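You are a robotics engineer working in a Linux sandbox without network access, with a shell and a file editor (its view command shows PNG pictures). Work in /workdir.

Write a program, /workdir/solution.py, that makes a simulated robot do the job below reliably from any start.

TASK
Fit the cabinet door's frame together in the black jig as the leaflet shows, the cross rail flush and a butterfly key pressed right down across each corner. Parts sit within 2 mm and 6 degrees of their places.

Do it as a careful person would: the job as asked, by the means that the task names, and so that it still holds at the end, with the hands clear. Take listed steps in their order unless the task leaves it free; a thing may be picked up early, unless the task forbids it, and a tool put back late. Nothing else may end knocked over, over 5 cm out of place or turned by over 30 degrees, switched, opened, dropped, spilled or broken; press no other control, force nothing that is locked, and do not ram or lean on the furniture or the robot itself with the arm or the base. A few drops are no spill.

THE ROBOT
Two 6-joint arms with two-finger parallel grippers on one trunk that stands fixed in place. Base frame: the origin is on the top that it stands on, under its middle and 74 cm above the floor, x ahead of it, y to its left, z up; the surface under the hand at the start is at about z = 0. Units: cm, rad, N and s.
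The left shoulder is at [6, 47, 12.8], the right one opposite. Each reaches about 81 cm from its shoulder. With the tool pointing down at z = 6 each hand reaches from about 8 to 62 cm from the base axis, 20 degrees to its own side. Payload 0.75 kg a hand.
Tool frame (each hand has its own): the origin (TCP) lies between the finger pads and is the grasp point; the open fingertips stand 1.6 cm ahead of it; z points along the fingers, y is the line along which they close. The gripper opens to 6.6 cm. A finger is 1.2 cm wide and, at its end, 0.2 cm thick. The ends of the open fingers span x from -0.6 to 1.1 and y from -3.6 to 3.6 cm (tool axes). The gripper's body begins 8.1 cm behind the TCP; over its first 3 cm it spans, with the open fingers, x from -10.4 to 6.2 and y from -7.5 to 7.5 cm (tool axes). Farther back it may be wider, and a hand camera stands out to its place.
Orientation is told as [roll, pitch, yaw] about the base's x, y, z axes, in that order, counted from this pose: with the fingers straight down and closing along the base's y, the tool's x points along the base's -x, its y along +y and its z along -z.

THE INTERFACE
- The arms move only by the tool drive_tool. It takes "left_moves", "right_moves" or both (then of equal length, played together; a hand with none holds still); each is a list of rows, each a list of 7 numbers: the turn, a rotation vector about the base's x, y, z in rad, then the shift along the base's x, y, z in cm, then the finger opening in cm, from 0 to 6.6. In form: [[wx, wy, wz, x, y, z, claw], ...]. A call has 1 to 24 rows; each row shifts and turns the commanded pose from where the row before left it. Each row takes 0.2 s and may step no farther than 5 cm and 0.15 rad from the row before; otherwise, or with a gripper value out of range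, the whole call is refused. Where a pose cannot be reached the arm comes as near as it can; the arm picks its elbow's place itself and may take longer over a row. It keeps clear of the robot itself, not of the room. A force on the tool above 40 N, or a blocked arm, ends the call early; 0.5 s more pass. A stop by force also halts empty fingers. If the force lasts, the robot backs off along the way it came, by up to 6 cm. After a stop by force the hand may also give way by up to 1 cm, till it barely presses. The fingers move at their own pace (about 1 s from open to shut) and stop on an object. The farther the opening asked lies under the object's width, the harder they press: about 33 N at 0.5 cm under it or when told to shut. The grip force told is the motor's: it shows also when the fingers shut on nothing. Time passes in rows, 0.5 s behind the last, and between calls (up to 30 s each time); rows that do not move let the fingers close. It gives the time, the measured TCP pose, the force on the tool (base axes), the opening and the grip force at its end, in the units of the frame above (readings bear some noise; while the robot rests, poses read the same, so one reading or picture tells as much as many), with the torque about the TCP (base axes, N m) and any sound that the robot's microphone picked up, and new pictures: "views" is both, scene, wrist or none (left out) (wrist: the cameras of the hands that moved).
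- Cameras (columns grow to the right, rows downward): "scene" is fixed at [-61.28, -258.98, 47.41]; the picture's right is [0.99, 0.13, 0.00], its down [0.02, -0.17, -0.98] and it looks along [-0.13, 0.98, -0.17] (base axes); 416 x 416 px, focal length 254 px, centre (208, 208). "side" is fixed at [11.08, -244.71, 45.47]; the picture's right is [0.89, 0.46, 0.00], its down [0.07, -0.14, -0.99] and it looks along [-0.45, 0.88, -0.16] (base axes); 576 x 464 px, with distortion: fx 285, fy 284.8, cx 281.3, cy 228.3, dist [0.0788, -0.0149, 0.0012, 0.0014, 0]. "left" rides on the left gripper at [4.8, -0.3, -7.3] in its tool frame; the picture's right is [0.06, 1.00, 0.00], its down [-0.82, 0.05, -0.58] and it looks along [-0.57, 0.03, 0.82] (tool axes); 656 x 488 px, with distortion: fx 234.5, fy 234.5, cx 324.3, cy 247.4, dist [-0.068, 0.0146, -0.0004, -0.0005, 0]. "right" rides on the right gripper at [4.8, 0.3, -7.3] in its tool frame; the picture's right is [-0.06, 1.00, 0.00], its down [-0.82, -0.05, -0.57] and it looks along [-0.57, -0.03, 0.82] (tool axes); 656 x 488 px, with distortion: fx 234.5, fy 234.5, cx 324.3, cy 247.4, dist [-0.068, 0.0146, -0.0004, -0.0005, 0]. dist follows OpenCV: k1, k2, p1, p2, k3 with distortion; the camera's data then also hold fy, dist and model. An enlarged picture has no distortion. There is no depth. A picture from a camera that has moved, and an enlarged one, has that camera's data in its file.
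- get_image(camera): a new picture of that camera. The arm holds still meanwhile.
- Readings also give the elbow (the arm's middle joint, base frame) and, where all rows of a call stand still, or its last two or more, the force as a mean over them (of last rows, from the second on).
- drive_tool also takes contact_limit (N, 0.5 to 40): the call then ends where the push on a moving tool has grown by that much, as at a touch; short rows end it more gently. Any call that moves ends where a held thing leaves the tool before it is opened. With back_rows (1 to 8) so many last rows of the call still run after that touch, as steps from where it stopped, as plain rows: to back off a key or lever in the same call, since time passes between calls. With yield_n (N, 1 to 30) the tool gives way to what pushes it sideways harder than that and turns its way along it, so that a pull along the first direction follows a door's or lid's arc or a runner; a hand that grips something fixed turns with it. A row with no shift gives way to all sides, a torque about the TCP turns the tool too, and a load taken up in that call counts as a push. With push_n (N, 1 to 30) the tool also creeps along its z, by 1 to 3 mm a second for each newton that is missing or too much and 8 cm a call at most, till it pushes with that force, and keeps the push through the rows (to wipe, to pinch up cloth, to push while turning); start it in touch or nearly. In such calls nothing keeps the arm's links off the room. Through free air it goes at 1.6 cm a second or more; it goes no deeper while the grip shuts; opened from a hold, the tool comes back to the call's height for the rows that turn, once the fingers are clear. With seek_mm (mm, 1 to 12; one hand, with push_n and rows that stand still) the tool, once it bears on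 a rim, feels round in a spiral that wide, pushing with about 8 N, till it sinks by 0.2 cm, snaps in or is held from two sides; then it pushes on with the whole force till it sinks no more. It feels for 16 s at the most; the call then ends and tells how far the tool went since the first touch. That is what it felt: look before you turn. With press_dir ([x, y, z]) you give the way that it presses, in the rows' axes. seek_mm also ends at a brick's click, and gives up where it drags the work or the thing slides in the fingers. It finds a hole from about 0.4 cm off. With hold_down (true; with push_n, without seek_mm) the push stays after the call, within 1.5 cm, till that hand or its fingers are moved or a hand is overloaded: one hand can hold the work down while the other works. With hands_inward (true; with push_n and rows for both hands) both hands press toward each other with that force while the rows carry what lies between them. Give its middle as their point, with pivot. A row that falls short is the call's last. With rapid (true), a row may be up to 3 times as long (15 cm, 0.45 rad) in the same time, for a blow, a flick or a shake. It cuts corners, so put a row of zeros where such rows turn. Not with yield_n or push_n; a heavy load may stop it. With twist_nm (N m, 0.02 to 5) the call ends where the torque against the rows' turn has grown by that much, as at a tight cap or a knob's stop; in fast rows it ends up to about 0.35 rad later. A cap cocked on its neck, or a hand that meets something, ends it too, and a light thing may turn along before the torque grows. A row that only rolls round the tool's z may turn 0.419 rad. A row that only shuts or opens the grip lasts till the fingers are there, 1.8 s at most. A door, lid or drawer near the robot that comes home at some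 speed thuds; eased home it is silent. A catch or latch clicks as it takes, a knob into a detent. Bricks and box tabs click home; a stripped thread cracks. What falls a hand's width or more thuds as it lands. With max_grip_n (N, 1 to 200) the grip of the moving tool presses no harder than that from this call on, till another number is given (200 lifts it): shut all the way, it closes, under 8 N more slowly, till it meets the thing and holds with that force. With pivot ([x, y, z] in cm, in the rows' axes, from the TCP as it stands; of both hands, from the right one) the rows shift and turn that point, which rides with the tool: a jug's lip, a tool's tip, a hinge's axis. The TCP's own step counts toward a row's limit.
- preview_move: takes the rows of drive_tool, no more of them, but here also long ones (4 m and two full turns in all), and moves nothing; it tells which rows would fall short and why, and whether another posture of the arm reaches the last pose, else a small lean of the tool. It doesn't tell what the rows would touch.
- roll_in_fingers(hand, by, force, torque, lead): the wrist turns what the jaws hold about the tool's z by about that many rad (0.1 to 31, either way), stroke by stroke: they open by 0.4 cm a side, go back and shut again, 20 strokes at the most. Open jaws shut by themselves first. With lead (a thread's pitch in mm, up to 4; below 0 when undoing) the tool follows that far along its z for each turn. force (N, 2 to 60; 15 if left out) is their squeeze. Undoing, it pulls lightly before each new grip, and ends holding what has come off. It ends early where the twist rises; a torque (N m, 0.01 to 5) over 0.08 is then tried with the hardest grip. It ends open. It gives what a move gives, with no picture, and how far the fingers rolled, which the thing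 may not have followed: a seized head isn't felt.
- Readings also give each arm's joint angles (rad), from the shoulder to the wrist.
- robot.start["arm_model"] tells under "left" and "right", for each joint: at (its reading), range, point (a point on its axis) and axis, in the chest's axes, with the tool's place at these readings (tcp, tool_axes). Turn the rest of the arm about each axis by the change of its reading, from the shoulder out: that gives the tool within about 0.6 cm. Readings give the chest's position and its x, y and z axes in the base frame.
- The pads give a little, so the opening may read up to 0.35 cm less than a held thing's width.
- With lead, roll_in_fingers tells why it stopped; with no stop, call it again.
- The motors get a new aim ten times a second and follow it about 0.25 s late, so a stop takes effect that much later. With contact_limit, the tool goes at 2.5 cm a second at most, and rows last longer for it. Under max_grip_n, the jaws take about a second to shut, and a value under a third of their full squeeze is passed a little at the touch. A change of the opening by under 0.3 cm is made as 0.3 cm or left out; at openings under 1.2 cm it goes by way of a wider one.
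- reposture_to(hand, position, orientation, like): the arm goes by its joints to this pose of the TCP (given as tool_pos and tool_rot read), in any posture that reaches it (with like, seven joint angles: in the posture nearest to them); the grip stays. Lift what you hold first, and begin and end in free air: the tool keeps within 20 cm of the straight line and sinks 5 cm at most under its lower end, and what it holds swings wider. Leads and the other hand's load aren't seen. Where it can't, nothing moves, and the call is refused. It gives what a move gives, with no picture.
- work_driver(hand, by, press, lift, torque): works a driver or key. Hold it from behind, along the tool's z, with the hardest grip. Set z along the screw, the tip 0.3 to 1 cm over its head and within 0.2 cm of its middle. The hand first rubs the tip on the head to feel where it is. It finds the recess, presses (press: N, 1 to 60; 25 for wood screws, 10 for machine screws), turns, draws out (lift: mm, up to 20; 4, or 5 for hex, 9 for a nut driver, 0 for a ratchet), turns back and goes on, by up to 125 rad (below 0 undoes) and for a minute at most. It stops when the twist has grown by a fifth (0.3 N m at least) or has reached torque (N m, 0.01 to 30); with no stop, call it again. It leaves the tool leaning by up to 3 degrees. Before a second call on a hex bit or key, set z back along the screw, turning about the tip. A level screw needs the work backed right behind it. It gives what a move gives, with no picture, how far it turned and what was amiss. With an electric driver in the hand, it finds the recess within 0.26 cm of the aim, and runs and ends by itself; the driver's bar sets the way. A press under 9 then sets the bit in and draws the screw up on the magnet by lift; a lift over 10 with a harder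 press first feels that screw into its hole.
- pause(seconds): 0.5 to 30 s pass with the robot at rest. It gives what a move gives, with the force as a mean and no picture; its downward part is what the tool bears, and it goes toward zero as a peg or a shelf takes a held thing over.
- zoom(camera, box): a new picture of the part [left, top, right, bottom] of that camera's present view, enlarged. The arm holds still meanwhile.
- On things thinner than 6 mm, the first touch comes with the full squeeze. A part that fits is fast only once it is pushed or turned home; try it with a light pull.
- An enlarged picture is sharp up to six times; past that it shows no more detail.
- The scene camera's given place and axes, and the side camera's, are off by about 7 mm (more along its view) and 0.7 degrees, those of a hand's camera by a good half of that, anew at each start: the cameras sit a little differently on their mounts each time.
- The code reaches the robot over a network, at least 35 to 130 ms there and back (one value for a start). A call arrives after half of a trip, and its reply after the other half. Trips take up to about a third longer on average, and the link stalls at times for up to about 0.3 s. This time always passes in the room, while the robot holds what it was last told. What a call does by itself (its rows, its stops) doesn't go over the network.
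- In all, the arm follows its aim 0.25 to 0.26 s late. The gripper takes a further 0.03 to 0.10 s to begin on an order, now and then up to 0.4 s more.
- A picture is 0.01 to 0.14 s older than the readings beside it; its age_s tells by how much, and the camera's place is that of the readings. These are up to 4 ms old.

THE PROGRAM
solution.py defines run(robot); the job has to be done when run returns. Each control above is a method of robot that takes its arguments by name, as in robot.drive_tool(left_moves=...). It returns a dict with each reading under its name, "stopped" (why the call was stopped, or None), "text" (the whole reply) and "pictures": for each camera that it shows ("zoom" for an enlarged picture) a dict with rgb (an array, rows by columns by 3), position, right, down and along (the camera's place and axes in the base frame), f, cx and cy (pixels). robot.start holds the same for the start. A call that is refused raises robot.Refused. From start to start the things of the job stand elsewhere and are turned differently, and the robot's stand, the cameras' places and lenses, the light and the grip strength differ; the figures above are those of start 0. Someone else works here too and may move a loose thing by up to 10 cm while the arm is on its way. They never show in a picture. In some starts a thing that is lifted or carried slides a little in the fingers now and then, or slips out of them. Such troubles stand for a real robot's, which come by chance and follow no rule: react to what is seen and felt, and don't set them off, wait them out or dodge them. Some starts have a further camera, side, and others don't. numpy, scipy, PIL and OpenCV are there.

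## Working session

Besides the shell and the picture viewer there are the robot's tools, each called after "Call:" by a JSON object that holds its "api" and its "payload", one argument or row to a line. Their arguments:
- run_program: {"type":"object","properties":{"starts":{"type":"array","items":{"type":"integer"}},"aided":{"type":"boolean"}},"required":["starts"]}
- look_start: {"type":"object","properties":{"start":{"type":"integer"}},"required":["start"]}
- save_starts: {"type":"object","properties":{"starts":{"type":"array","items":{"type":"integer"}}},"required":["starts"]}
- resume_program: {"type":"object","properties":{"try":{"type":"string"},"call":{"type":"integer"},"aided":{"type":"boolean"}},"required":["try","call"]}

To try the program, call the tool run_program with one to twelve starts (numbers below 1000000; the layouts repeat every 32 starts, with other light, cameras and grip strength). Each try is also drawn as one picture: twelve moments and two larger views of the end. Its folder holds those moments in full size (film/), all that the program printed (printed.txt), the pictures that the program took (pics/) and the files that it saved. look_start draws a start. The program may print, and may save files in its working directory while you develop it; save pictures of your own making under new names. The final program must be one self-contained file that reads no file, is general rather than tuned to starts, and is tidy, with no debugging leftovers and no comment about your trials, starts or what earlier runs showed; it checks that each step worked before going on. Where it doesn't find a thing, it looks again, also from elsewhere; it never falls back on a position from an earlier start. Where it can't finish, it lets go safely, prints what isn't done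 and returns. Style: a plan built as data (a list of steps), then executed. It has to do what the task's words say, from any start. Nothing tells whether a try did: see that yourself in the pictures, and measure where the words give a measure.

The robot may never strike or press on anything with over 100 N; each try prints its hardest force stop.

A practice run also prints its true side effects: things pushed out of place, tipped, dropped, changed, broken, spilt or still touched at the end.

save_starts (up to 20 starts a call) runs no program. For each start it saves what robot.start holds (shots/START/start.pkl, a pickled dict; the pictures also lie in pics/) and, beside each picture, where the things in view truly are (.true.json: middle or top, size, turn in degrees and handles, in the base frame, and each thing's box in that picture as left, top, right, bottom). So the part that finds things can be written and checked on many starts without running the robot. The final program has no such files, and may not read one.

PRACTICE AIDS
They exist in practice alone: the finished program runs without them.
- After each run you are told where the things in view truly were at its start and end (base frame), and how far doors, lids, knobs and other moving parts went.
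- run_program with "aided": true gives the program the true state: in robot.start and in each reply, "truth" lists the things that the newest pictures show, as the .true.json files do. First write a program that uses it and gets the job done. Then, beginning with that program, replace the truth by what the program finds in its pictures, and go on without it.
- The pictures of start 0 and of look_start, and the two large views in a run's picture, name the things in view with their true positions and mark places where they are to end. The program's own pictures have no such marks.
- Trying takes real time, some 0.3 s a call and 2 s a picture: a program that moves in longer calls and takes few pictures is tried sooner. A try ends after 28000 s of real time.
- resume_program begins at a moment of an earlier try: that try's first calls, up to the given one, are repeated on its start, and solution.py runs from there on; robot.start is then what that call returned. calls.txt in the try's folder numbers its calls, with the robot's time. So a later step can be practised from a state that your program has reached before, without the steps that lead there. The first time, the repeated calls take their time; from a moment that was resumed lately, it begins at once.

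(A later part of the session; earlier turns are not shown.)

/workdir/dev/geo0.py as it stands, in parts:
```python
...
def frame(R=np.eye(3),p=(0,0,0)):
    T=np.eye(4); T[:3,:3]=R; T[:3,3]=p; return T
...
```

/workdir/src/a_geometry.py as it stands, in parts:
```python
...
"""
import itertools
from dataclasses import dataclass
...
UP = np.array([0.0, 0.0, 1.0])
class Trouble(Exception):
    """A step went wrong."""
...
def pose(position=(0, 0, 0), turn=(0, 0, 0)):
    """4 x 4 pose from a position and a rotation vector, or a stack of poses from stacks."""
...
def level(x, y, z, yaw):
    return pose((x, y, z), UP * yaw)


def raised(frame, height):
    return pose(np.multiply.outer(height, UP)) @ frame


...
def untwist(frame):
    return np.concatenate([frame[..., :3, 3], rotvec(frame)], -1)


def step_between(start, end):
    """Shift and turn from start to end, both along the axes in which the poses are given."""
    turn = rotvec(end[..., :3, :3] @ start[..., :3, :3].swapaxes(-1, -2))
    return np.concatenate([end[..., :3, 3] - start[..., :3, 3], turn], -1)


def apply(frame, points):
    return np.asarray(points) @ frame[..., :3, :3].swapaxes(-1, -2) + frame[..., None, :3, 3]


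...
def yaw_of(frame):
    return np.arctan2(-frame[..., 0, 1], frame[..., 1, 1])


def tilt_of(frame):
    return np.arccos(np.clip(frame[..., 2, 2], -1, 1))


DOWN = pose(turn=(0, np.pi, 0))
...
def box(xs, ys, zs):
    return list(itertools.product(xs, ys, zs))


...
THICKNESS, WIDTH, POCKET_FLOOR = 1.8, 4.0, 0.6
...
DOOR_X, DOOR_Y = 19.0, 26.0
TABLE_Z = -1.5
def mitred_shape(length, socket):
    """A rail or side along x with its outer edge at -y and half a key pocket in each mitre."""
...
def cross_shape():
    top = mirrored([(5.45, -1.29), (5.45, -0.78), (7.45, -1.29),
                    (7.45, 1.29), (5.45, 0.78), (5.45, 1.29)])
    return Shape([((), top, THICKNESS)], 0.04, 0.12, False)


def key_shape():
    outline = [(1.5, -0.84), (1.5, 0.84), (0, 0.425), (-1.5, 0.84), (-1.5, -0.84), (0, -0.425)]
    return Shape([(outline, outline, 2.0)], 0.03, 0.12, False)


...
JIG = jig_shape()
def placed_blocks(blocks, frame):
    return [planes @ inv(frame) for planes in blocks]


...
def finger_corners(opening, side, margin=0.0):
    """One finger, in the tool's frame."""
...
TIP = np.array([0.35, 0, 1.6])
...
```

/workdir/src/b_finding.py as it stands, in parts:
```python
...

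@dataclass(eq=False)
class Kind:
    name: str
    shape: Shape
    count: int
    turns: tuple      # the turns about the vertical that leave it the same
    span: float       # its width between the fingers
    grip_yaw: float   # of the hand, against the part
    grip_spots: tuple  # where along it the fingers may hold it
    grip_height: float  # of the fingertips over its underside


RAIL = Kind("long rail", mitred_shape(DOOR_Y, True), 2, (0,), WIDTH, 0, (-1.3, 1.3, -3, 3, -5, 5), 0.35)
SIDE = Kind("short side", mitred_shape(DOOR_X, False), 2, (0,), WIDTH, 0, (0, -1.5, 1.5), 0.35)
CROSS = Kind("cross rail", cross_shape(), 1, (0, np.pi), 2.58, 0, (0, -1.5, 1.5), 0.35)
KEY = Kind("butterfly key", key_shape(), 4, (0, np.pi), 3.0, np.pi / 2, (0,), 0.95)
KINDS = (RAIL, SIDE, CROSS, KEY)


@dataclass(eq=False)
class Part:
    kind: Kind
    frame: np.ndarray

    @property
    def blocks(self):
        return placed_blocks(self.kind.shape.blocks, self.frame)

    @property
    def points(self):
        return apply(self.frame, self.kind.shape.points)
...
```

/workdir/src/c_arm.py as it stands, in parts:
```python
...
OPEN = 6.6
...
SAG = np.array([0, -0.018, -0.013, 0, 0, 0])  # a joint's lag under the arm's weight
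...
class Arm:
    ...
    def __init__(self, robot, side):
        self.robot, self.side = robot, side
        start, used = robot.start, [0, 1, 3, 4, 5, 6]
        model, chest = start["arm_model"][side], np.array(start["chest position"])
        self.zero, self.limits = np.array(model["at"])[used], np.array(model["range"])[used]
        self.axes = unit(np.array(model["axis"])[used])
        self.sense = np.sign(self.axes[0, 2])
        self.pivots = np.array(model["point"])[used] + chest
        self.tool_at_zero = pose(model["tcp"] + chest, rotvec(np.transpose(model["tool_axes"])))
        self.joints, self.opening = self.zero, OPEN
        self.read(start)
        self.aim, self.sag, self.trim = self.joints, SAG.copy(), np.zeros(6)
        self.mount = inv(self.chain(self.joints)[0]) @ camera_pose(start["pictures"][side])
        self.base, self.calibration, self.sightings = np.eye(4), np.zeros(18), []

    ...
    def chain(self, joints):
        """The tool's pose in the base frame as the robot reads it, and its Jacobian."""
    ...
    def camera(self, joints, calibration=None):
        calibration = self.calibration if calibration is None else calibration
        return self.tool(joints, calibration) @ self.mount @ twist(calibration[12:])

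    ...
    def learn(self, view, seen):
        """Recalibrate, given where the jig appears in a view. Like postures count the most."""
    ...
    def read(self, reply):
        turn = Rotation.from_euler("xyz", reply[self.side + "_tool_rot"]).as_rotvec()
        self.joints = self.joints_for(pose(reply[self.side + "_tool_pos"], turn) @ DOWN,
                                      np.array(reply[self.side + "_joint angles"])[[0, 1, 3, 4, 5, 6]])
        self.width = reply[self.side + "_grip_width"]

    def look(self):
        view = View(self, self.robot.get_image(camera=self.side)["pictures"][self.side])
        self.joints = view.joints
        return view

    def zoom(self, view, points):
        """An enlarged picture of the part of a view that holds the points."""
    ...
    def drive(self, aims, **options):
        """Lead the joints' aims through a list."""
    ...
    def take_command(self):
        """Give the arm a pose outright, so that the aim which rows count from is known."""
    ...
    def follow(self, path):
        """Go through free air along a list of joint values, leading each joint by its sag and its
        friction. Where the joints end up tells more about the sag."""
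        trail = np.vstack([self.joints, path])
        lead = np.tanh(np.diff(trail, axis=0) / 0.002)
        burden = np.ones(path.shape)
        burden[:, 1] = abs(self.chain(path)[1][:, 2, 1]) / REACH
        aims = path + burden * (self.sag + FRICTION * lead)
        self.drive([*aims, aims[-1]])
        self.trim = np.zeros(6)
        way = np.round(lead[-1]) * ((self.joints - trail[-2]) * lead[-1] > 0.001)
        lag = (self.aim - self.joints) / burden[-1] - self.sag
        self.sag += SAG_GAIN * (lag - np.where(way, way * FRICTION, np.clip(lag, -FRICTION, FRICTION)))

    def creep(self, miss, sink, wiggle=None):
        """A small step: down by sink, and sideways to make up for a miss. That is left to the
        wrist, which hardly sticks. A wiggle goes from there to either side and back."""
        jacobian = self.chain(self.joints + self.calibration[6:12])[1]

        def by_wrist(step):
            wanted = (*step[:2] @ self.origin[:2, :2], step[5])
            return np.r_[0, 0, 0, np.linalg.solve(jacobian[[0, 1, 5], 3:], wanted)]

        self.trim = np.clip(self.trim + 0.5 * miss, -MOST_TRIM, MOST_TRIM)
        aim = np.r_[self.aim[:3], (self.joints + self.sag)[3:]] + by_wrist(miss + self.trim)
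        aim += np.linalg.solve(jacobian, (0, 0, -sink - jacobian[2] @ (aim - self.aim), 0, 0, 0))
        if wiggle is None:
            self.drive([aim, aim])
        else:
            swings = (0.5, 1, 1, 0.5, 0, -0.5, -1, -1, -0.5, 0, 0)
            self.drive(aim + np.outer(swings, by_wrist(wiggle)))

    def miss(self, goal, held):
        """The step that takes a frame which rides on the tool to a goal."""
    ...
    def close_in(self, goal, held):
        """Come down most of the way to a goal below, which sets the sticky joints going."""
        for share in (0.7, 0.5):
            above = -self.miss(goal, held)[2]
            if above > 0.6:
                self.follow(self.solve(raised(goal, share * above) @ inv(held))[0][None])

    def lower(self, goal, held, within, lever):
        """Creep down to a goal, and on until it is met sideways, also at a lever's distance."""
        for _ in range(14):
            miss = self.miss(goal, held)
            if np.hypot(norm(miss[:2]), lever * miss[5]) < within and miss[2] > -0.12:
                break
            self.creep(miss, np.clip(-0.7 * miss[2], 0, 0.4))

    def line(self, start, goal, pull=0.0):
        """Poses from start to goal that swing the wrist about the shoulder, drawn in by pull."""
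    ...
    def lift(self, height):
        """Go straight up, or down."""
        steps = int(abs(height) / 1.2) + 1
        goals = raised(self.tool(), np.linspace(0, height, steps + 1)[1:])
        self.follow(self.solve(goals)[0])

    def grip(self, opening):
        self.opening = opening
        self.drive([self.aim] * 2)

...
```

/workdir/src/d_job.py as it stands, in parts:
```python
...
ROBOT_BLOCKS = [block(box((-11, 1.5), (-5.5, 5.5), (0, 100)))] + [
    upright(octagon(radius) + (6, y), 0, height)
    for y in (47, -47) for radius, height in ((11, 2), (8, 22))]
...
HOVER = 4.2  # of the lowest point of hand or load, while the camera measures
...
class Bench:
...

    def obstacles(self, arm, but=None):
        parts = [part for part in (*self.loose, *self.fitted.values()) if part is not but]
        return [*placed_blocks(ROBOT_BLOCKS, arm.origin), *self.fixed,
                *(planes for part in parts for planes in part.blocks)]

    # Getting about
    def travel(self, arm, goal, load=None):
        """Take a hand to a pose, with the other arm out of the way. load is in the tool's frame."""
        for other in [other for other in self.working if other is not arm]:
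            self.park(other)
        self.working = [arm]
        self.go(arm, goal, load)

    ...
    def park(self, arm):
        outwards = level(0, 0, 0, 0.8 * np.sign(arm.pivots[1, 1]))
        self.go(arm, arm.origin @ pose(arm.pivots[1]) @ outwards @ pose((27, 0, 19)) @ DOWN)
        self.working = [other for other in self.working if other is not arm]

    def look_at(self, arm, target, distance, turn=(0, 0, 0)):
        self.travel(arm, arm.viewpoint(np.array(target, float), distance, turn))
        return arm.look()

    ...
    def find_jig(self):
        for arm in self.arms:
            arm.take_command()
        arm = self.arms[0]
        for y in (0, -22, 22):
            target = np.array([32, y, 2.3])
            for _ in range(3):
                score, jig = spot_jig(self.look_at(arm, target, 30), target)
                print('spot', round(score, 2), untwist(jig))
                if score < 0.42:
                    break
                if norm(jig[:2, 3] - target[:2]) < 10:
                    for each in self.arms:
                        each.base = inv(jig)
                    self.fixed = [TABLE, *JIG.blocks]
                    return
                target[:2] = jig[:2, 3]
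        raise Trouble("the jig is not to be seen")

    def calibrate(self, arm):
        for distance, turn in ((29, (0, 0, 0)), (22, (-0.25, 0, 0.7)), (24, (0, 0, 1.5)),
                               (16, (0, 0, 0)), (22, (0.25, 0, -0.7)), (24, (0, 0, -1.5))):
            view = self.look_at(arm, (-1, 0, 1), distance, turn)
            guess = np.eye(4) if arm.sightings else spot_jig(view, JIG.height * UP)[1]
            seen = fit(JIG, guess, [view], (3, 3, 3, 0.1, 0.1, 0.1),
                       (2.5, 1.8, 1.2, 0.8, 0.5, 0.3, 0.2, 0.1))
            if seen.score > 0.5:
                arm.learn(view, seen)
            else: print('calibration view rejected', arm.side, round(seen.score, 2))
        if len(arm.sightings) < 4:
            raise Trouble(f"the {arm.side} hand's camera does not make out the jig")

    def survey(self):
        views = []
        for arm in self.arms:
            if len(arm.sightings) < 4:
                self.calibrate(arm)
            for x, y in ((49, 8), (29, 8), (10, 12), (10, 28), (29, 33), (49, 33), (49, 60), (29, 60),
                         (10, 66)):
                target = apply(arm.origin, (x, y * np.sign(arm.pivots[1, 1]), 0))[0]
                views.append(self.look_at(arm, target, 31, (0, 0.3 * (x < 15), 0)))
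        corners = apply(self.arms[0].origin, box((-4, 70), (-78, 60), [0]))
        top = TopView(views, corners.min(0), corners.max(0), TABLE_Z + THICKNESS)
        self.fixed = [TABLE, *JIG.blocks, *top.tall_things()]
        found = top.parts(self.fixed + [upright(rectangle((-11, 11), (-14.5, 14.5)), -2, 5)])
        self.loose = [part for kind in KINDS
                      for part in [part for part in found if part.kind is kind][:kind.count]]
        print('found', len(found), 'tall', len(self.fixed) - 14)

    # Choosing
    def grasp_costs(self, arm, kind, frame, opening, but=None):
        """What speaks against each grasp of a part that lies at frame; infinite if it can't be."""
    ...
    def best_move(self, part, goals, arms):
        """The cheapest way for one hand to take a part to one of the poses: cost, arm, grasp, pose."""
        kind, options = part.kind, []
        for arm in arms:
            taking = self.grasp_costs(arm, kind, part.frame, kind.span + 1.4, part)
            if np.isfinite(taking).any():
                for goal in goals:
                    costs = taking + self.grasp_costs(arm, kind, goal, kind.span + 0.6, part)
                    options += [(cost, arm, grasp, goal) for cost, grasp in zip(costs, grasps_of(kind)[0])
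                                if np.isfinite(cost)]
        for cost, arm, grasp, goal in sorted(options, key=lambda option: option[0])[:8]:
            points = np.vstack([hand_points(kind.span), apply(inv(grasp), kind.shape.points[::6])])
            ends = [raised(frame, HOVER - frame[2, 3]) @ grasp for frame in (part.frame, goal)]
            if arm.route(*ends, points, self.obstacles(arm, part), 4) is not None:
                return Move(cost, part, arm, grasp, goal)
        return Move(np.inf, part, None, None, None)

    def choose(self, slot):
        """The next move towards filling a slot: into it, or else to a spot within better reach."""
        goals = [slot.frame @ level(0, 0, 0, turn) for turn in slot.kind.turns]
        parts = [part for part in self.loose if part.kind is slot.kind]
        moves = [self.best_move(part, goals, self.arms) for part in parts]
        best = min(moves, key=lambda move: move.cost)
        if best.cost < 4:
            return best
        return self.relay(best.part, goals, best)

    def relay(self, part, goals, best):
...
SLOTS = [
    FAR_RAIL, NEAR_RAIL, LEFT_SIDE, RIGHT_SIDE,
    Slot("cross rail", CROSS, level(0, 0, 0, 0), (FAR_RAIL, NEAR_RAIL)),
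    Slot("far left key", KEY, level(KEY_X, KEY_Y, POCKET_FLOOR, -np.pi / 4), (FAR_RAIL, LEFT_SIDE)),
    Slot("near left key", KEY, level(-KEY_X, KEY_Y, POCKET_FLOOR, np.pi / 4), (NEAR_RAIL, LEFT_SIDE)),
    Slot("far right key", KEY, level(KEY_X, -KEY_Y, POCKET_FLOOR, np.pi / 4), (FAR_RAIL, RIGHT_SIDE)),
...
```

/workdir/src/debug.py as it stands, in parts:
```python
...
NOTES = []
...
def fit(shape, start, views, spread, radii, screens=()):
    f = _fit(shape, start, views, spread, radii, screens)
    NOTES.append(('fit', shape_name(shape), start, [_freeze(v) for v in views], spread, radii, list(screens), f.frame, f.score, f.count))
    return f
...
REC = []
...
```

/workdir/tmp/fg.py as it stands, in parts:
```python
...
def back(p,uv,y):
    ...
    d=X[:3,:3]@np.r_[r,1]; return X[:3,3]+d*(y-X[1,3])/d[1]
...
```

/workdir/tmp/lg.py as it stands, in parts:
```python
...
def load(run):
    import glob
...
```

```bash
cd /workdir && python - <<'E'
s=open('src/c_arm.py').read()
s=s.replace("self.aim, self.sag, self.trim = self.joints, SAG.copy(), np.zeros(6)","self.aim, self.sag = self.joints, SAG.copy()\n        self.trim, self.pushed = np.zeros(6), 0.0")
s=s.replace("        self.trim = np.zeros(6)\n        way","        self.trim, self.pushed = np.zeros(6), 0.0\n        way")
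s=s.replace('''        wrist, which hardly sticks. A wiggle goes from there to either side and back."""
        jacobian = self.chain(self.joints + self.calibration[6:12])[1]
''','''        wrist, which hardly sticks. A wiggle goes from there to either side and back. The way
        down that the tool fails to make adds up in pushed: it bears on something."""
        jacobian, height = self.chain(self.joints + self.calibration[6:12])[1], self.tool()[2, 3]
''')
s=s.replace('''            self.drive(aim + np.outer(swings, by_wrist(wiggle)))
''','''            self.drive(aim + np.outer(swings, by_wrist(wiggle)))
        self.pushed = max(0, self.pushed + sink + self.tool()[2, 3] - height)
''')
s=s.replace('''            self.creep(miss, np.clip(-0.7 * miss[2], 0, 0.4))
''','''            if self.pushed > 1.8:
                raise Trouble(f"something is under the {self.side} hand")
            self.creep(miss, np.clip(-0.7 * miss[2], 0, 0.4))
''')
open('src/c_arm.py','w').write(s)

s=open('src/b_finding.py').read()
old=s[s.index("@dataclass(eq=False)\nclass Kind:"):s.index("@dataclass(eq=False)\nclass Part:")]
new='''@dataclass(eq=False)
class Kind:
    name: str
    shape: Shape
    count: int
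    approach: tuple            # the stations on its way in, as (y, z) from its place
    turns: tuple = (0,)        # the turns about the vertical that leave it the same
    span: float = WIDTH        # its width between the fingers
    grip_yaw: float = 0        # of the hand, against the part
    grip_spots: tuple = (0,)   # where along it the fingers may hold it
    grip_height: float = 0.35  # of the fingertips over its underside
    slack: tuple = (0.4, 0.1, 0.4, 0.012, 0.08, 0.012)  # how it may shift and turn in the fingers
    tight_way: float = np.pi / 2  # the direction in which its fit is the closest
    home: float = 0.25         # the height over its place from which it may be let go


RAIL = Kind("long rail", mitred_shape(DOOR_Y, True), 2, ((0, 1.35),),
            grip_spots=(-1.3, 1.3, -3, 3, -5, 5))
# A side comes in from outside, just over the stops, so that its mitres push the rails into line.
SIDE = Kind("short side", mitred_shape(DOOR_X, False), 2, ((-0.35, 2.15), (-0.35, 1.5), (0, 1.35)),
            grip_spots=(0, -1.5, 1.5))
CROSS = Kind("cross rail", cross_shape(), 1, ((0, 2.15),), turns=(0, np.pi), span=2.58,
             grip_spots=(0, -1.5, 1.5), tight_way=0)
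KEY = Kind("butterfly key", key_shape(), 4, ((0, 1.55),), turns=(0, np.pi), span=3.0,
           grip_yaw=np.pi / 2, grip_height=0.95, slack=(0.1, 0.4, 0.4, 0.15, 0.012, 0.03),
           tight_way=0, home=0.6)
KINDS = (RAIL, SIDE, CROSS, KEY)


'''
s=s.replace(old,new)
open('src/b_finding.py','w').write(s)

s=open('src/d_job.py').read()
s=s.replace("""                    costs = taking + self.grasp_costs(arm, kind, goal, kind.span + 0.6, part)""","""                    released = raised(goal, kind.home - 0.1)
                    costs = taking + self.grasp_costs(arm, kind, released, kind.span + 1, part)""")
s=s.replace("""        parts = [part for part in self.loose if part.kind is slot.kind]
""","""        parts = [part for part in self.loose if part.kind is slot.kind]
        if not parts:
            raise Trouble(f"no {slot.kind.name} is to be seen")
""")
s=s.replace("""        if best.cost < 4:
            return best
        return self.relay(best.part, goals, best)
""","""        if best.cost > 4:
            best = self.relay(best.part, goals, best)
        if best.arm is None:
            raise Trouble(f"no hand can take the {slot.kind.name} to its place")
        return best
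""")
s=s.replace("                print('spot', round(score, 2), untwist(jig))\n","").replace("            else: print('calibration view rejected', arm.side, round(seen.score, 2))\n","").replace("        print('found', len(found), 'tall', len(self.fixed) - 14)\n","")
s=s.replace("""                      for part in [part for part in found if part.kind is kind][:kind.count]]
""","""                      for part in [part for part in found if part.kind is kind][:self.wanted(kind)]]

    def wanted(self, kind):
        return kind.count - sum(slot.kind is kind for slot in self.fitted)
""")
s=s.replace("""    def obstacles(self, arm, but=None):
        parts = [part for part in (*self.loose, *self.fitted.values()) if part is not but]
        return [*placed_blocks(ROBOT_BLOCKS, arm.origin), *self.fixed,
                *(planes for part in parts for planes in part.blocks)]
""","""    def part_blocks(self, but=None):
        parts = [part for part in (*self.loose, *self.fitted.values()) if part is not but]
        return [planes for part in parts for planes in part.blocks]

    def obstacles(self, arm, but=None):
        return [*placed_blocks(ROBOT_BLOCKS, arm.origin), *self.fixed, *self.part_blocks(but)]
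""")
open('src/d_job.py','w').write(s)
E
cat > src/e_fitting.py <<'E'


# -------------------------------------------------------------------------------------- fitting

def hovering(frame):
    return raised(frame, HOVER - frame[2, 3])


def strays(kind, frame, place):
    """How far a part's outline is beside its place at the most, and how far above or below."""
    points = kind.shape.points
    errors = apply(frame, points) - apply(place, points)
    return norm(errors[:, :2], axis=1).max(), abs(errors[:, 2]).max()


class Joiner(Bench):
    """Takes the parts to their places."""

    def __init__(self, robot):
        super().__init__(robot)
        self.move, self.load = None, None  # what is under way; the load is in the tool's frame

    # Picking up

    def locate(self, arm, part):
        seen = fit(part.kind.shape, part.frame, [arm.look()], (1, 1, 0.3, 0.02, 0.02, 0.1),
                   (1.2, 0.8, 0.5, 0.3, 0.2, 0.1), [*JIG.blocks, *self.part_blocks(part)])
        if seen.score < 0.65:
            raise Trouble(f"the {part.kind.name} is no longer where it was")
        part.frame = seen.frame

    def holds(self, arm, kind):
        return arm.opening == 0 and abs(arm.width - kind.span + 0.1) < 0.3

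    def take(self, move):
        arm, part, kind, held = move.arm, move.part, move.part.kind, inv(move.grasp)
        clear = kind.shape.height + 0.5 - kind.grip_height
        arm.opening = kind.span + 1.4
        self.travel(arm, raised(part.frame, clear + 3) @ move.grasp)
        self.locate(arm, part)
        arm.close_in(raised(part.frame, clear), held)
        arm.lower(raised(part.frame, clear), held, 0.3, 3)
        self.locate(arm, part)
        arm.lower(raised(part.frame, clear), held, 0.3, 3)
        arm.lower(part.frame, held, 0.15, 3)
        arm.grip(0)
        if not self.holds(arm, kind):
            raise Trouble(f"the fingers have missed the {kind.name}")
        self.loose.remove(part)
        self.move, self.load = move, Part(kind, held)
        arm.lift(max(HOVER - part.frame[2, 3], 3))
        self.measure_load(arm)

    # Measuring

    def measure_load(self, arm, also=()):
        """Find how the load sits in the fingers. Gives the views, which show the points also."""
        kind, views = self.load.kind, [arm.look()]
        if not self.holds(arm, kind):
            raise Trouble(f"the {kind.name} has slipped out")
        start = views[0].tool @ self.load.frame
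        if kind is KEY:
            around = apply(start, box((-2, 2), (-1.4, 1.4), (-0.8, 2.2)))
            views.append(arm.zoom(views[0], np.vstack([around, *also])))
        kept = fit(kind.shape, start, views[-1:], kind.slack, (0.12, 0.1, 0.07))
        kept.score += 0.04
        slid = [fit(kind.shape, raised(start, -way), views[-1:], kind.slack,
                    (0.5, 0.3, 0.2, 0.1, 0.07)) for way in (0, 0.5)]
        seen = max(kept, *slid, key=lambda seen: seen.score)
        self.load.frame = inv(views[0].tool) @ seen.frame
        return views

    def gauge(self, arm, slot, goal):
        """Measure the load and its place from one pose of the camera. Gives that place."""
        views = self.measure_load(arm, apply(goal, box((-2.5, 2.5), (-2.5, 2.5), [1.2])))
        own = Part(self.load.kind, views[0].tool @ self.load.frame).blocks
        jig = fit(JIG, np.eye(4), views[:1], (0.12, 0.12, 0.12, 0.004, 0.004, 0.004),
                  (0.5, 0.3, 0.2, 0.1), own + self.part_blocks()).frame
        if not slot.sits_in:
            return jig @ goal
        ends = apply(goal, np.outer((1, -1), (slot.kind.shape.points[:, 0].max(), 0, 0)))
        for holder in slot.sits_in:
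            part = self.fitted[holder]
            seen = fit(part.kind.shape, jig @ part.frame, views, (0.1, 0.1, 0.05, 0.003, 0.003, 0.005),
                       (0.3, 0.2, 0.15, 0.08), own + JIG.blocks + self.part_blocks(part))
            end = norm(apply(inv(holder.frame), ends)[:, :2] * (1, 0.5), axis=1).argmin()
            ends[end] = apply(seen.frame @ inv(holder.frame), ends[end])[0]
        along = ends[0] - ends[1]
        return level(*ends.mean(0), np.arctan2(along[1], along[0]))

    # Putting down

    def settle(self, arm, kind, held, place, approach, home, firmness=0.3):
        """Lower a frame that rides on the tool to its place, wiggling it where it catches, until it
        bears there by firmness. Tells whether it has come within home of it."""
        lever = 0.7 * kind.shape.points[:, 0].max()
        stations = [place @ pose((0, y, z)) for y, z in approach]
        arm.close_in(stations[0], held)
        for station in stations:
            arm.lower(station, held, 0.08 if station is stations[-1] else 0.15, lever)
        arm.pushed, stalls = min(arm.pushed, 0.2), 0
        for _ in range(28):
            miss = arm.miss(place, held)
            if -miss[2] < approach[-1][1] - 0.65:
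                arm.trim /= 2
            if -miss[2] < home and arm.pushed > firmness:
                return True
            if -miss[2] < home or arm.pushed < 0.4:
                arm.creep(miss, 0.25)
            else:
                way = yaw_of(place) + kind.tight_way + 1.2 * stalls
                wiggle = min(0.25 + 0.03 * stalls, 0.6) * np.array([np.cos(way), np.sin(way), 0, 0, 0, 0])
                arm.creep(miss, 0.1 * (arm.pushed < 1.2), wiggle)
                stalls += 1
        return False

    def carry_to(self, arm, goal):
        self.travel(arm, hovering(goal) @ inv(self.load.frame), self.load)

    def let_go(self, arm):
        """Open the fingers and draw them up. Gives the part as it was left."""
        part = Part(self.load.kind, arm.tool() @ self.load.frame)
        arm.grip(part.kind.span + 1.2)
        self.load = None
        arm.lift(3.5)
        return part

    def set_down(self, arm, goal):
        """Lay the load on the table."""
        self.carry_to(arm, goal)
        self.measure_load(arm)
        self.settle(arm, self.load.kind, self.load.frame, goal, ((0, 0.8),), 0.4)
        part = self.let_go(arm)
        part.frame = level(*part.frame[:2, 3], TABLE_Z, yaw_of(part.frame))
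        self.loose.append(part)

    def seat(self, arm, slot, goal):
        kind = slot.kind
        for _ in range(5):
            self.carry_to(arm, goal)
            place = self.gauge(arm, slot, goal)
            if self.settle(arm, kind, self.load.frame, place, kind.approach, kind.home):
                self.let_go(arm)
                self.fitted[slot] = Part(kind, goal)
                return place
            arm.lift(2.5)
        raise Trouble(f"the {slot.name} does not go in")

    def press(self, arm, slot, place):
        """Press a key right down with the fingertips, one on each wing."""
        tool = place @ self.move.grasp
        tips = apply(tool, np.vstack([finger_corners(1.8, side)[:4] for side in (1, -1)]))
        contact = np.average(tips, axis=0, weights=np.exp((tips[:, 2].min() - tips[:, 2]) / 0.03))
        tool[:3, 3] += place[:3, 3] + UP * KEY.shape.height - contact
        arm.grip(1.8)
        down = self.settle(arm, KEY, inv(tool) @ place, place, ((0, 0.5),), 0.25, 1.8)
        arm.lift(3)
        if not down:
            del self.fitted[slot]
            raise Trouble(f"the {slot.name} does not go right down")

    # Checking

    def inspect(self, arm):
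        """Measure the fitted parts, and strike out those that are not seen in their places."""
        doubtful = list(self.fitted)
        arm.opening = OPEN
        for turn in ((0, 0, 0), (0, 0, 0.6), (0, 0, -0.6)):
            view = self.look_at(arm, (-1, 0, 1), 24, turn)
            seen = fit(JIG, np.eye(4), [view], (0.3, 0.3, 0.3, 0.01, 0.01, 0.01),
                       (0.8, 0.5, 0.3, 0.2, 0.1), self.part_blocks())
            if seen.score > 0.6:
                arm.learn(view, seen)
            doubtful = [slot for slot in doubtful if not self.confirm(slot, view)]
            if not doubtful:
                return
        for slot in doubtful:
            del self.fitted[slot]
        raise Trouble(f"the {doubtful[0].name} is not in its place")

    def confirm(self, slot, view):
        part = self.fitted[slot]
        seen = fit(part.kind.shape, part.frame, [view], (0.15, 0.15, 0.2, 0.02, 0.02, 0.02),
                   (0.4, 0.3, 0.2, 0.1), [*JIG.blocks, *self.part_blocks(part)])
        places = [slot.frame @ level(0, 0, 0, turn) for turn in part.kind.turns]
        beside, above = min(strays(part.kind, seen.frame, place) for place in places)
        if seen.score < 0.55 or beside > 0.35 or above > 0.35:
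            return False
        part.frame = level(*seen.frame[:2, 3], slot.frame[2, 3], yaw_of(seen.frame))
        return True

    # Steps

    def install(self, slot):
        for _ in range(3):
            move = self.choose(slot)
            self.take(move)
            if move.goal[2, 3] > TABLE_Z:
                place = self.seat(move.arm, slot, move.goal)
                if slot.kind is KEY:
                    self.press(move.arm, slot, place)
                return self.inspect(move.arm)
            self.set_down(move.arm, move.goal)
        raise Trouble(f"the {slot.kind.name} stays out of reach")

    def free_hands(self):
        """After trouble: put back what is held, open the fingers and raise them."""
        for arm in self.working:
            arm.take_command()
            if self.load and self.holds(arm, self.load.kind):
                arm.lift(2)
                self.set_down(arm, self.move.part.frame)
            else:
                arm.grip(max(arm.opening, min(arm.width + 1.2, OPEN)))
                arm.lift(np.clip(10 - arm.tool()[2, 3], 0, 6))
        self.load = None

    def clear_hands(self):
        for arm in self.working:
            arm.opening = OPEN
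            self.park(arm)
E
cat > src/f_plan.py <<'E'


# ----------------------------------------------------------------------------------------- plan

@dataclass(eq=False)
class Step:
    name: str
    action: object  # a method of Joiner
    slot: Slot = None


SURVEY = Step("look over the table", Joiner.survey)
PLAN = [
    Step("find the jig", Joiner.find_jig),
    SURVEY,
    *(Step(f"fit the {slot.name}", Joiner.install, slot) for slot in SLOTS),
    Step("take the hands clear", Joiner.clear_hands),
]
MOST_SETBACKS = 12


def run(robot):
    joiner, done, setbacks = Joiner(robot), set(), 0

    def to_do():
        return [step for step in PLAN if step not in done and step.slot not in joiner.fitted]

    while to_do() and setbacks < MOST_SETBACKS:
        step = to_do()[0]
        try:
            if step.slot:
                step.action(joiner, step.slot)
            else:
                step.action(joiner)
                done.add(step)
        except (Trouble, robot.Refused) as trouble:
            print(f"Setback in '{step.name}': {trouble}")
            setbacks += 1
            done.discard(SURVEY)
            with contextlib.suppress(Trouble, robot.Refused):
                joiner.free_hands()
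    if to_do():
        print("Not done:", "; ".join(step.name for step in to_do() if step is not SURVEY))
        with contextlib.suppress(Trouble, robot.Refused):
            joiner.clear_hands()
    else:
        print("The frame is fitted together.")
E
sed -i 's/^import itertools/import contextlib\nimport itertools/' src/a_geometry.py
cat > build.sh <<'E'
#!/bin/sh
# build.sh [final | MAIN]
cat src/a_geometry.py src/b_vision.py src/b_finding.py src/c_arm.py src/d_job.py src/e_fitting.py src/f_plan.py > solution.py
if [ "$1" != final ]; then cat $1 src/debug.py >> solution.py; fi
python -c "import solution"
E
cat >> src/debug.py <<'E'
def _wrap(cls, name, before=None, after=None):
    f = getattr(cls, name)
    def g(self, *a, **k):
        x = before(self, *a, **k) if before else None
        r = f(self, *a, **k)
        if after: after(self, r, x, *a, **k)
        return r
    setattr(cls, name, g)
def _n(): return REC[0].n if REC else 0
def _f(v, d=2): return ' '.join('%.*f' % (d, x) for x in v)
LONG = []
def _long(*a): LONG.append(' '.join(map(str, a))); open('long.txt', 'a').write(LONG[-1] + '\n')
def _short(*a): print(*a); _long(*a)
def _lastfits(k): return ' '.join('%s%.2f/%d' % (n[1][0], n[8], n[9]) for n in NOTES[k:])
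_checkpoint = checkpoint
def checkpoint(label, state):
    import io, contextlib
    with contextlib.redirect_stdout(io.StringIO()): _checkpoint(label, state)
    _long('== checkpoint', label, _n())
if REC is not None:
    _wrap(Bench, 'survey', None, lambda s, r, x: (_short('[%d] survey' % _n(), ''.join(p.kind.name[0] for p in s.loose), 'tall', len(s.fixed) - 14, 'cal', [len(a.sightings) for a in s.arms])))
    _wrap(Joiner, 'install', lambda s, slot: checkpoint(slot.name, s))
    _wrap(Bench, 'choose', None, lambda s, m, x, slot: _long('[%d]' % _n(), slot.name, m.arm.side, 'cost %.1f lean %.2f spot %.1f' % (m.cost, tilt_of(m.grasp @ DOWN), (m.grasp @ pose(TIP))[0, 3]), 'RELAY' * int(m.goal[2, 3] < -1)))
    _wrap(Joiner, 'locate', lambda s, a, p: (len(NOTES), p.frame), lambda s, r, x, a, p: _long('  [%d] locate' % _n(), _lastfits(x[0]), _f(step_between(x[1], p.frame)[[0, 1, 2, 5]])))
    _wrap(Joiner, 'measure_load', lambda s, *a: (len(NOTES), s.load.frame), lambda s, r, x, a, *k: _long('  [%d] load' % _n(), 'w', a.width, _lastfits(x[0]), _f(untwist(inv(x[1]) @ s.load.frame), 3)))
    _wrap(Joiner, 'gauge', lambda s, *a: len(NOTES), lambda s, r, x, a, slot, goal: (_long('  [%d] gauge' % _n(), _lastfits(x + 3), _f(untwist(inv(goal) @ r), 3)), checkpoint('gauge', (s, a, slot, goal, r))))
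    TRACE = []
    def _creep(s, r, x, miss, sink, wiggle=None): TRACE.append((s.tool(), s.pushed, wiggle is not None))
    _wrap(Arm, 'creep', None, _creep)
    def _settled(s, r, x, arm, kind, held, place, *a):
        at = [untwist(inv(place) @ t @ held) for t, _, _ in TRACE]
        _long('  [%d] settle' % _n(), r, 'n', len(TRACE), 'wig', sum(t[2] for t in TRACE), ' '.join('%.1f,%.1f,%.1f%s' % (*u[:3] * 10, '*' * t[2]) for u, t in list(zip(at, TRACE))[-8:]), _f(at[-1][3:] * 1000, 0), 'F', _f(REC[0].log[-1][2][arm.side + '_contact_force'], 0))
        print('%s%d/%d%s' % (kind.name[0], len(TRACE), sum(t[2] for t in TRACE), '' if r else '!'), end=' ')
    _wrap(Joiner, 'settle', lambda *a, **k: TRACE.clear(), _settled)
    def _conf(s, r, x, slot, view):
        n = NOTES[-1]; e = min((untwist(inv(slot.frame @ level(0, 0, 0, t)) @ n[7]) for t in slot.kind.turns), key=lambda e: abs(e[5]))
        if not r or slot is list(s.fitted)[-1] or len(s.fitted) == 9: _long('  [%d] confirm' % _n(), slot.name, r, _lastfits(len(NOTES) - 1), _f(e[:3]), _f(e[3:], 3))
    _wrap(Joiner, 'confirm', None, _conf)
    _wrap(Joiner, 'free_hands', lambda s: (_long('[%d] SETBACK' % _n(), __import__('sys').exc_info()[1]), checkpoint('setback', s)))
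    for _st in PLAN: _st.action = getattr(Joiner, _st.action.__name__) if _st.action.__name__ != 'g' else _st.action
E
sed -i 's/    setattr(cls, name, g)/    g.__name__ = name; setattr(cls, name, g)/' src/debug.py; sed -i "s/ if _st.action.__name__ != 'g' else _st.action//" src/debug.py
./build.sh
```

```text
(no output)
```

Call:
{"api": "run_program", "payload": {
  "starts": [0],
  "aided": true
}}

```text
start 0: the program ran to its end; ended at 1285 s after 860 calls; force stops 0; side effects: none; picture: runs/032_start0/film.png
truly, at the start (base frame, cm): long maple rail middle [34.6, 17.5, 0.9], turned 175.0 degrees; long maple rail middle [37.6, 25.2, 0.9], turned 1.0 degrees; short maple side middle [28.0, -26.0, 0.9], turned -5.0 degrees; short maple side middle [39.4, -33.7, 0.9], turned 172.0 degrees; walnut cross rail middle [28.7, 37.5, 0.9], turned 178.0 degrees; walnut butterfly key middle [25.3, -38.2, 1.0], turned 110.0 degrees; walnut butterfly key middle [22.2, -44.6, 1.0], turned 51.0 degrees; walnut butterfly key middle [35.6, -47.4, 1.0], turned 120.0 degrees; walnut butterfly key middle [43.2, -39.6, 1.0], turned 5.0 degrees; cabinet door leaflet middle [62.0, -3.3, 13.3], turned -89.0 degrees
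truly, at the end (base frame, cm): long maple rail middle [28.5, -5.0, 2.4], turned -90.0 degrees; long maple rail middle [43.5, -5.1, 2.4], turned 90.0 degrees; short maple side middle [36.0, -16.0, 2.4], turned 0.0 degrees; short maple side middle [35.9, 6.0, 2.4], turned 180.0 degrees; walnut cross rail middle [36.0, -5.0, 2.4], turned 180.0 degrees; walnut butterfly key middle [25.3, -38.2, 1.0], turned 110.0 degrees; walnut butterfly key middle [22.2, -44.6, 1.0], turned 51.0 degrees; walnut butterfly key middle [35.6, -47.4, 1.0], turned 120.0 degrees; walnut butterfly key middle [43.3, 5.7, 3.1], turned 135.0 degrees; spindle knob middle [38.0, 61.0, 18.7], turned -90.0 degrees; clamping washer middle [38.0, 61.0, 17.0], turned -90.0 degrees; worn sanding sleeve middle [38.0, 61.0, 12.4], turned -90.0 degrees; new sanding sleeve middle [31.0, 43.5, 3.8], turned -90.0 degrees; maple guide bar middle [29.5, -87.0, 0.9], turned 0.0 degrees; blue scrap tray middle [34.0, 83.5, 1.8], turned -90.0 degrees
[67] survey llsscbbbb tall 2 cal [6, 6]
l9/0 l10/0 s30/16 Setback in 'fit the right side': the short side is no longer where it was
[244] survey scbbbb tall 2 cal [8, 7]
s12/0 c32/24! c13/2 b8/2 b20/1 Setback in 'fit the far left key': the cross rail is not in its place
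[469] survey bbb tall 2 cal [10, 11]
Setback in 'fit the cross rail': no cross rail is to be seen
[512] survey bbb tall 2 cal [10, 11]
Setback in 'fit the cross rail': no cross rail is to be seen
[555] survey bbb tall 2 cal [10, 11]
Setback in 'fit the cross rail': no cross rail is to be seen
[598] survey bbb tall 2 cal [10, 11]
Setback in 'fit the cross rail': no cross rail is to be seen
[641] survey bbb tall 2 cal [10, 11]
Setback in 'fit the cross rail': no cross rail is to be seen
[684] survey bbb tall 2 cal [10, 11]
Setback in 'fit the cross rail': no cross rail is to be seen
[727] survey bbb tall 2 cal [10, 11]
Setback in 'fit the cross rail': no cross rail is to be seen
[770] survey bbb tall 2 cal [10, 11]
Setback in 'fit the cross rail': no cross rail is to be seen
[813] survey bbb tall 2 cal [10, 11]
Setback in 'fit the cross rail': no cross rail is to be seen
[856] survey bbb tall 2 cal [10, 11]
Setback in 'fit the cross rail': no cross rail is to be seen
Not done: fit the cross rail; fit the near left key; fit the far right key; fit the near right key; take the hands clear
calls 860 real 710 s, cpu 76 s
```

```bash
cd /workdir && grep -v checkpoint runs/032_start0/long.txt | cut -c1-220
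```

```text
[67] survey llsscbbbb tall 2 cal [6, 6]
[67] far rail left cost 2.0 lean 0.30 spot 3.0 
  [71] locate R1.00/230 -0.07 0.17 -0.11 -0.00
  [78] locate R1.00/214 0.00 -0.02 -0.01 0.00
  [87] load w 3.93 R0.99/169 R0.99/169 R0.99/169 0.116 0.062 0.135 -0.000 0.001 0.006
  [89] load w 3.93 R0.92/168 R0.92/168 R0.92/168 0.013 0.016 0.009 0.003 0.001 0.000
  [89] gauge J0.80/51 0.106 0.146 -0.097 -0.000 0.000 0.002
  [100] settle True n 9 wig 0 -0.3,1.4,15.3 -0.2,0.2,14.2 0.7,0.6,9.2 -0.8,0.4,8.2 0.4,0.7,3.2 -0.8,0.1,3.0 -0.1,0.7,0.8 -0.1,0.5,0.4 -1 -6 -1 F 2 -2 3
  [105] confirm far rail True R0.97/378 0.08 -0.01 0.05 -0.014 -0.001 -0.000
[105] near rail left cost 0.4 lean 0.15 spot -1.3 
  [108] locate R0.99/245 0.07 0.15 -0.10 -0.00
  [115] locate R0.96/243 -0.01 0.00 0.01 0.00
  [123] load w 3.93 R0.94/218 R0.94/218 R0.94/218 0.065 0.068 -0.059 0.001 -0.001 -0.002
  [125] load w 3.93 R0.81/217 R0.81/217 R0.81/217 -0.006 -0.012 0.004 0.001 -0.000 -0.000
  [125] gauge J0.89/54 -0.041 -0.070 0.044 -0.001 -0.002 -0.001
  [137] settle True n 10 wig 0 -0.0,0.5,14.3 -0.7,0.3,11.5 -0.3,0.5,8.6 0.2,0.4,7.3 0.1,0.1,4.7 -0.9,0.5,1.7 0.0,0.2,0.3 0.1,0.2,0.1 -6 -7 1 F -0 2 6
  [141] confirm near rail True R0.98/319 -0.05 -0.04 0.06 0.001 -0.003 -0.000
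[141] left side right cost 1.9 lean 0.30 spot 0.0 
  [146] locate S1.00/230 -0.02 0.03 0.00 0.00
  [152] locate S0.97/219 -0.00 0.01 -0.01 0.00
  [160] load w 3.89 S0.97/168 S0.97/168 S0.97/168 -0.018 0.045 -0.013 -0.003 0.001 0.001
  [162] load w 3.89 S0.79/168 S0.79/168 S0.79/168 0.016 -0.010 0.013 -0.002 0.006 -0.000
  [162] gauge J0.96/93 0.013 0.055 -0.026 0.002 0.000 0.000
  [194] settle True n 30 wig 16 2.0,-0.1,6.5* -2.0,-1.0,6.4* -0.5,-0.5,5.2* -0.8,-0.7,5.5* 0.2,-0.3,4.8* 0.6,0.0,5.1* 0.6,-0.0,3.7* -0.2,-0.4,1.4* 13 30 -2 F -5 -9 -0
  [199] confirm left side True S0.96/273 -0.11 -0.08 -0.03 -0.002 -0.011 0.005
[199] right side right cost 0.0 lean 0.00 spot 0.0 
[201] SETBACK the short side is no longer where it was
[244] survey scbbbb tall 2 cal [8, 7]
[244] right side right cost 0.0 lean 0.00 spot 0.0 
  [246] locate S1.00/210 -0.08 0.10 -0.03 0.00
  [252] locate S1.00/203 0.03 0.01 0.01 -0.00
  [261] load w 3.89 S0.99/162 S0.99/162 S0.99/162 0.112 0.035 0.062 -0.003 0.005 0.006
  [263] load w 3.89 S0.48/167 S0.78/167 S0.78/167 -0.007 0.001 -0.552 0.001 -0.000 -0.002
  [263] gauge J0.86/74 -0.034 0.003 0.078 -0.002 0.001 0.001
  [277] settle True n 12 wig 0 0.7,0.1,14.3 0.2,-0.1,12.4 0.5,-0.1,9.3 0.4,-0.1,7.5 0.4,-0.1,6.0 0.3,0.0,3.3 0.0,0.1,0.3 0.0,0.1,0.0 26 2 1 F 1 -1 7
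  [281] confirm right side True S0.95/219 -0.01 -0.07 -0.05 -0.003 0.003 0.000
[281] cross rail left cost 1.9 lean 0.30 spot 1.5 
  [285] locate C0.94/273 -0.09 -0.08 0.21 -0.01
  [290] locate C0.91/294 -0.01 0.00 -0.01 0.00
  [300] load w 2.48 C0.63/222 C0.86/221 C0.65/222 -0.107 -0.050 0.134 0.000 -0.006 -0.018
  [302] load w 2.48 C0.85/221 C0.86/221 C0.86/221 -0.020 0.007 -0.037 0.001 0.002 -0.000
  [302] gauge J0.94/51 R1.00/6 R1.00/103 0.163 -0.077 -0.021 0.000 0.000 -0.004
  [335] settle False n 32 wig 24 0.2,-0.6,5.1* -0.5,1.1,5.2* -0.5,0.3,5.0* 0.1,-0.8,3.1* -0.3,1.8,3.2* -0.2,0.8,2.8* -0.1,0.1,3.2* 0.0,-0.4,2.8* 8 5 -0 F -3 9 1
  [338] load w 2.48 C0.60/222 C0.81/222 C0.54/222 0.061 -0.012 0.124 -0.002 0.048 0.012
  [338] gauge J0.96/54 R1.00/3 R1.00/98 0.159 -0.076 -0.006 0.000 0.000 -0.007
  [353] settle True n 13 wig 2 0.8,0.2,14.2 0.4,0.1,13.5 0.3,-1.5,8.5* 0.3,-1.4,8.5 0.2,-1.1,8.1 1.4,-0.8,3.3* 0.3,-0.4,0.8 0.3,-0.3,0.7 -15 10 1 F -2 -1 4
  [357] confirm cross rail False C0.88/243 -0.18 -0.09 -0.23 -0.028 0.015 -0.002
  [359] confirm cross rail True C0.84/273 -0.00 -0.11 0.02 -0.027 0.037 0.007
[359] far left key right cost 2.2 lean 0.45 spot 0.0 
  [364] locate K0.99/122 0.12 -0.03 0.03 0.00
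  [370] locate K1.00/122 -0.01 -0.03 -0.02 -0.00
  [379] load w 2.87 K0.18/71 K0.94/67 K0.22/78 0.013 -0.205 0.033 0.015 0.003 0.006
  [383] load w 2.87 K0.93/68 K0.93/68 K0.90/68 0.005 0.021 0.033 -0.043 -0.000 0.001
  [383] gauge J0.91/58 R0.93/224 S0.97/202 0.061 -0.093 0.043 0.000 0.000 0.018
  [393] settle True n 8 wig 2 0.3,-0.3,14.7 -0.2,1.0,12.5 0.0,0.1,10.9 0.1,-0.5,9.0 0.2,-0.4,9.0 0.5,-0.3,6.4* 0.4,-0.1,6.4 0.4,0.0,4.6* 1 24 2 F 7 12 4
  [418] settle True n 20 wig 1 0.7,0.3,3.7 0.2,1.7,1.3* 0.3,-2.6,1.3 0.2,-2.1,1.1 -0.1,-1.9,1.4 -0.8,2.2,1.2 -0.8,1.7,1.1 -0.7,1.6,1.2 -8 9 -0 F -6 -9 6
  [421] confirm cross rail False C0.82/294 0.06 0.01 0.21 0.005 0.029 -0.009
  [421] confirm far left key True K0.86/83 -0.04 0.06 0.04 -0.003 -0.002 -0.002
  [423] confirm cross rail False C0.85/294 0.08 0.02 0.22 0.021 0.032 -0.011
  [425] confirm cross rail False C0.83/294 0.06 -0.04 0.15 -0.001 0.032 -0.009
[425] SETBACK the cross rail is not in its place
[469] survey bbb tall 2 cal [10, 11]
[469] SETBACK no cross rail is to be seen
[512] survey bbb tall 2 cal [10, 11]
[512] SETBACK no cross rail is to be seen
[555] survey bbb tall 2 cal [10, 11]
[555] SETBACK no cross rail is to be seen
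[598] survey bbb tall 2 cal [10, 11]
[598] SETBACK no cross rail is to be seen
[641] survey bbb tall 2 cal [10, 11]
[641] SETBACK no cross rail is to be seen
[684] survey bbb tall 2 cal [10, 11]
[684] SETBACK no cross rail is to be seen
[727] survey bbb tall 2 cal [10, 11]
[727] SETBACK no cross rail is to be seen
[770] survey bbb tall 2 cal [10, 11]
[770] SETBACK no cross rail is to be seen
[813] survey bbb tall 2 cal [10, 11]
[813] SETBACK no cross rail is to be seen
[856] survey bbb tall 2 cal [10, 11]
[856] SETBACK no cross rail is to be seen
```

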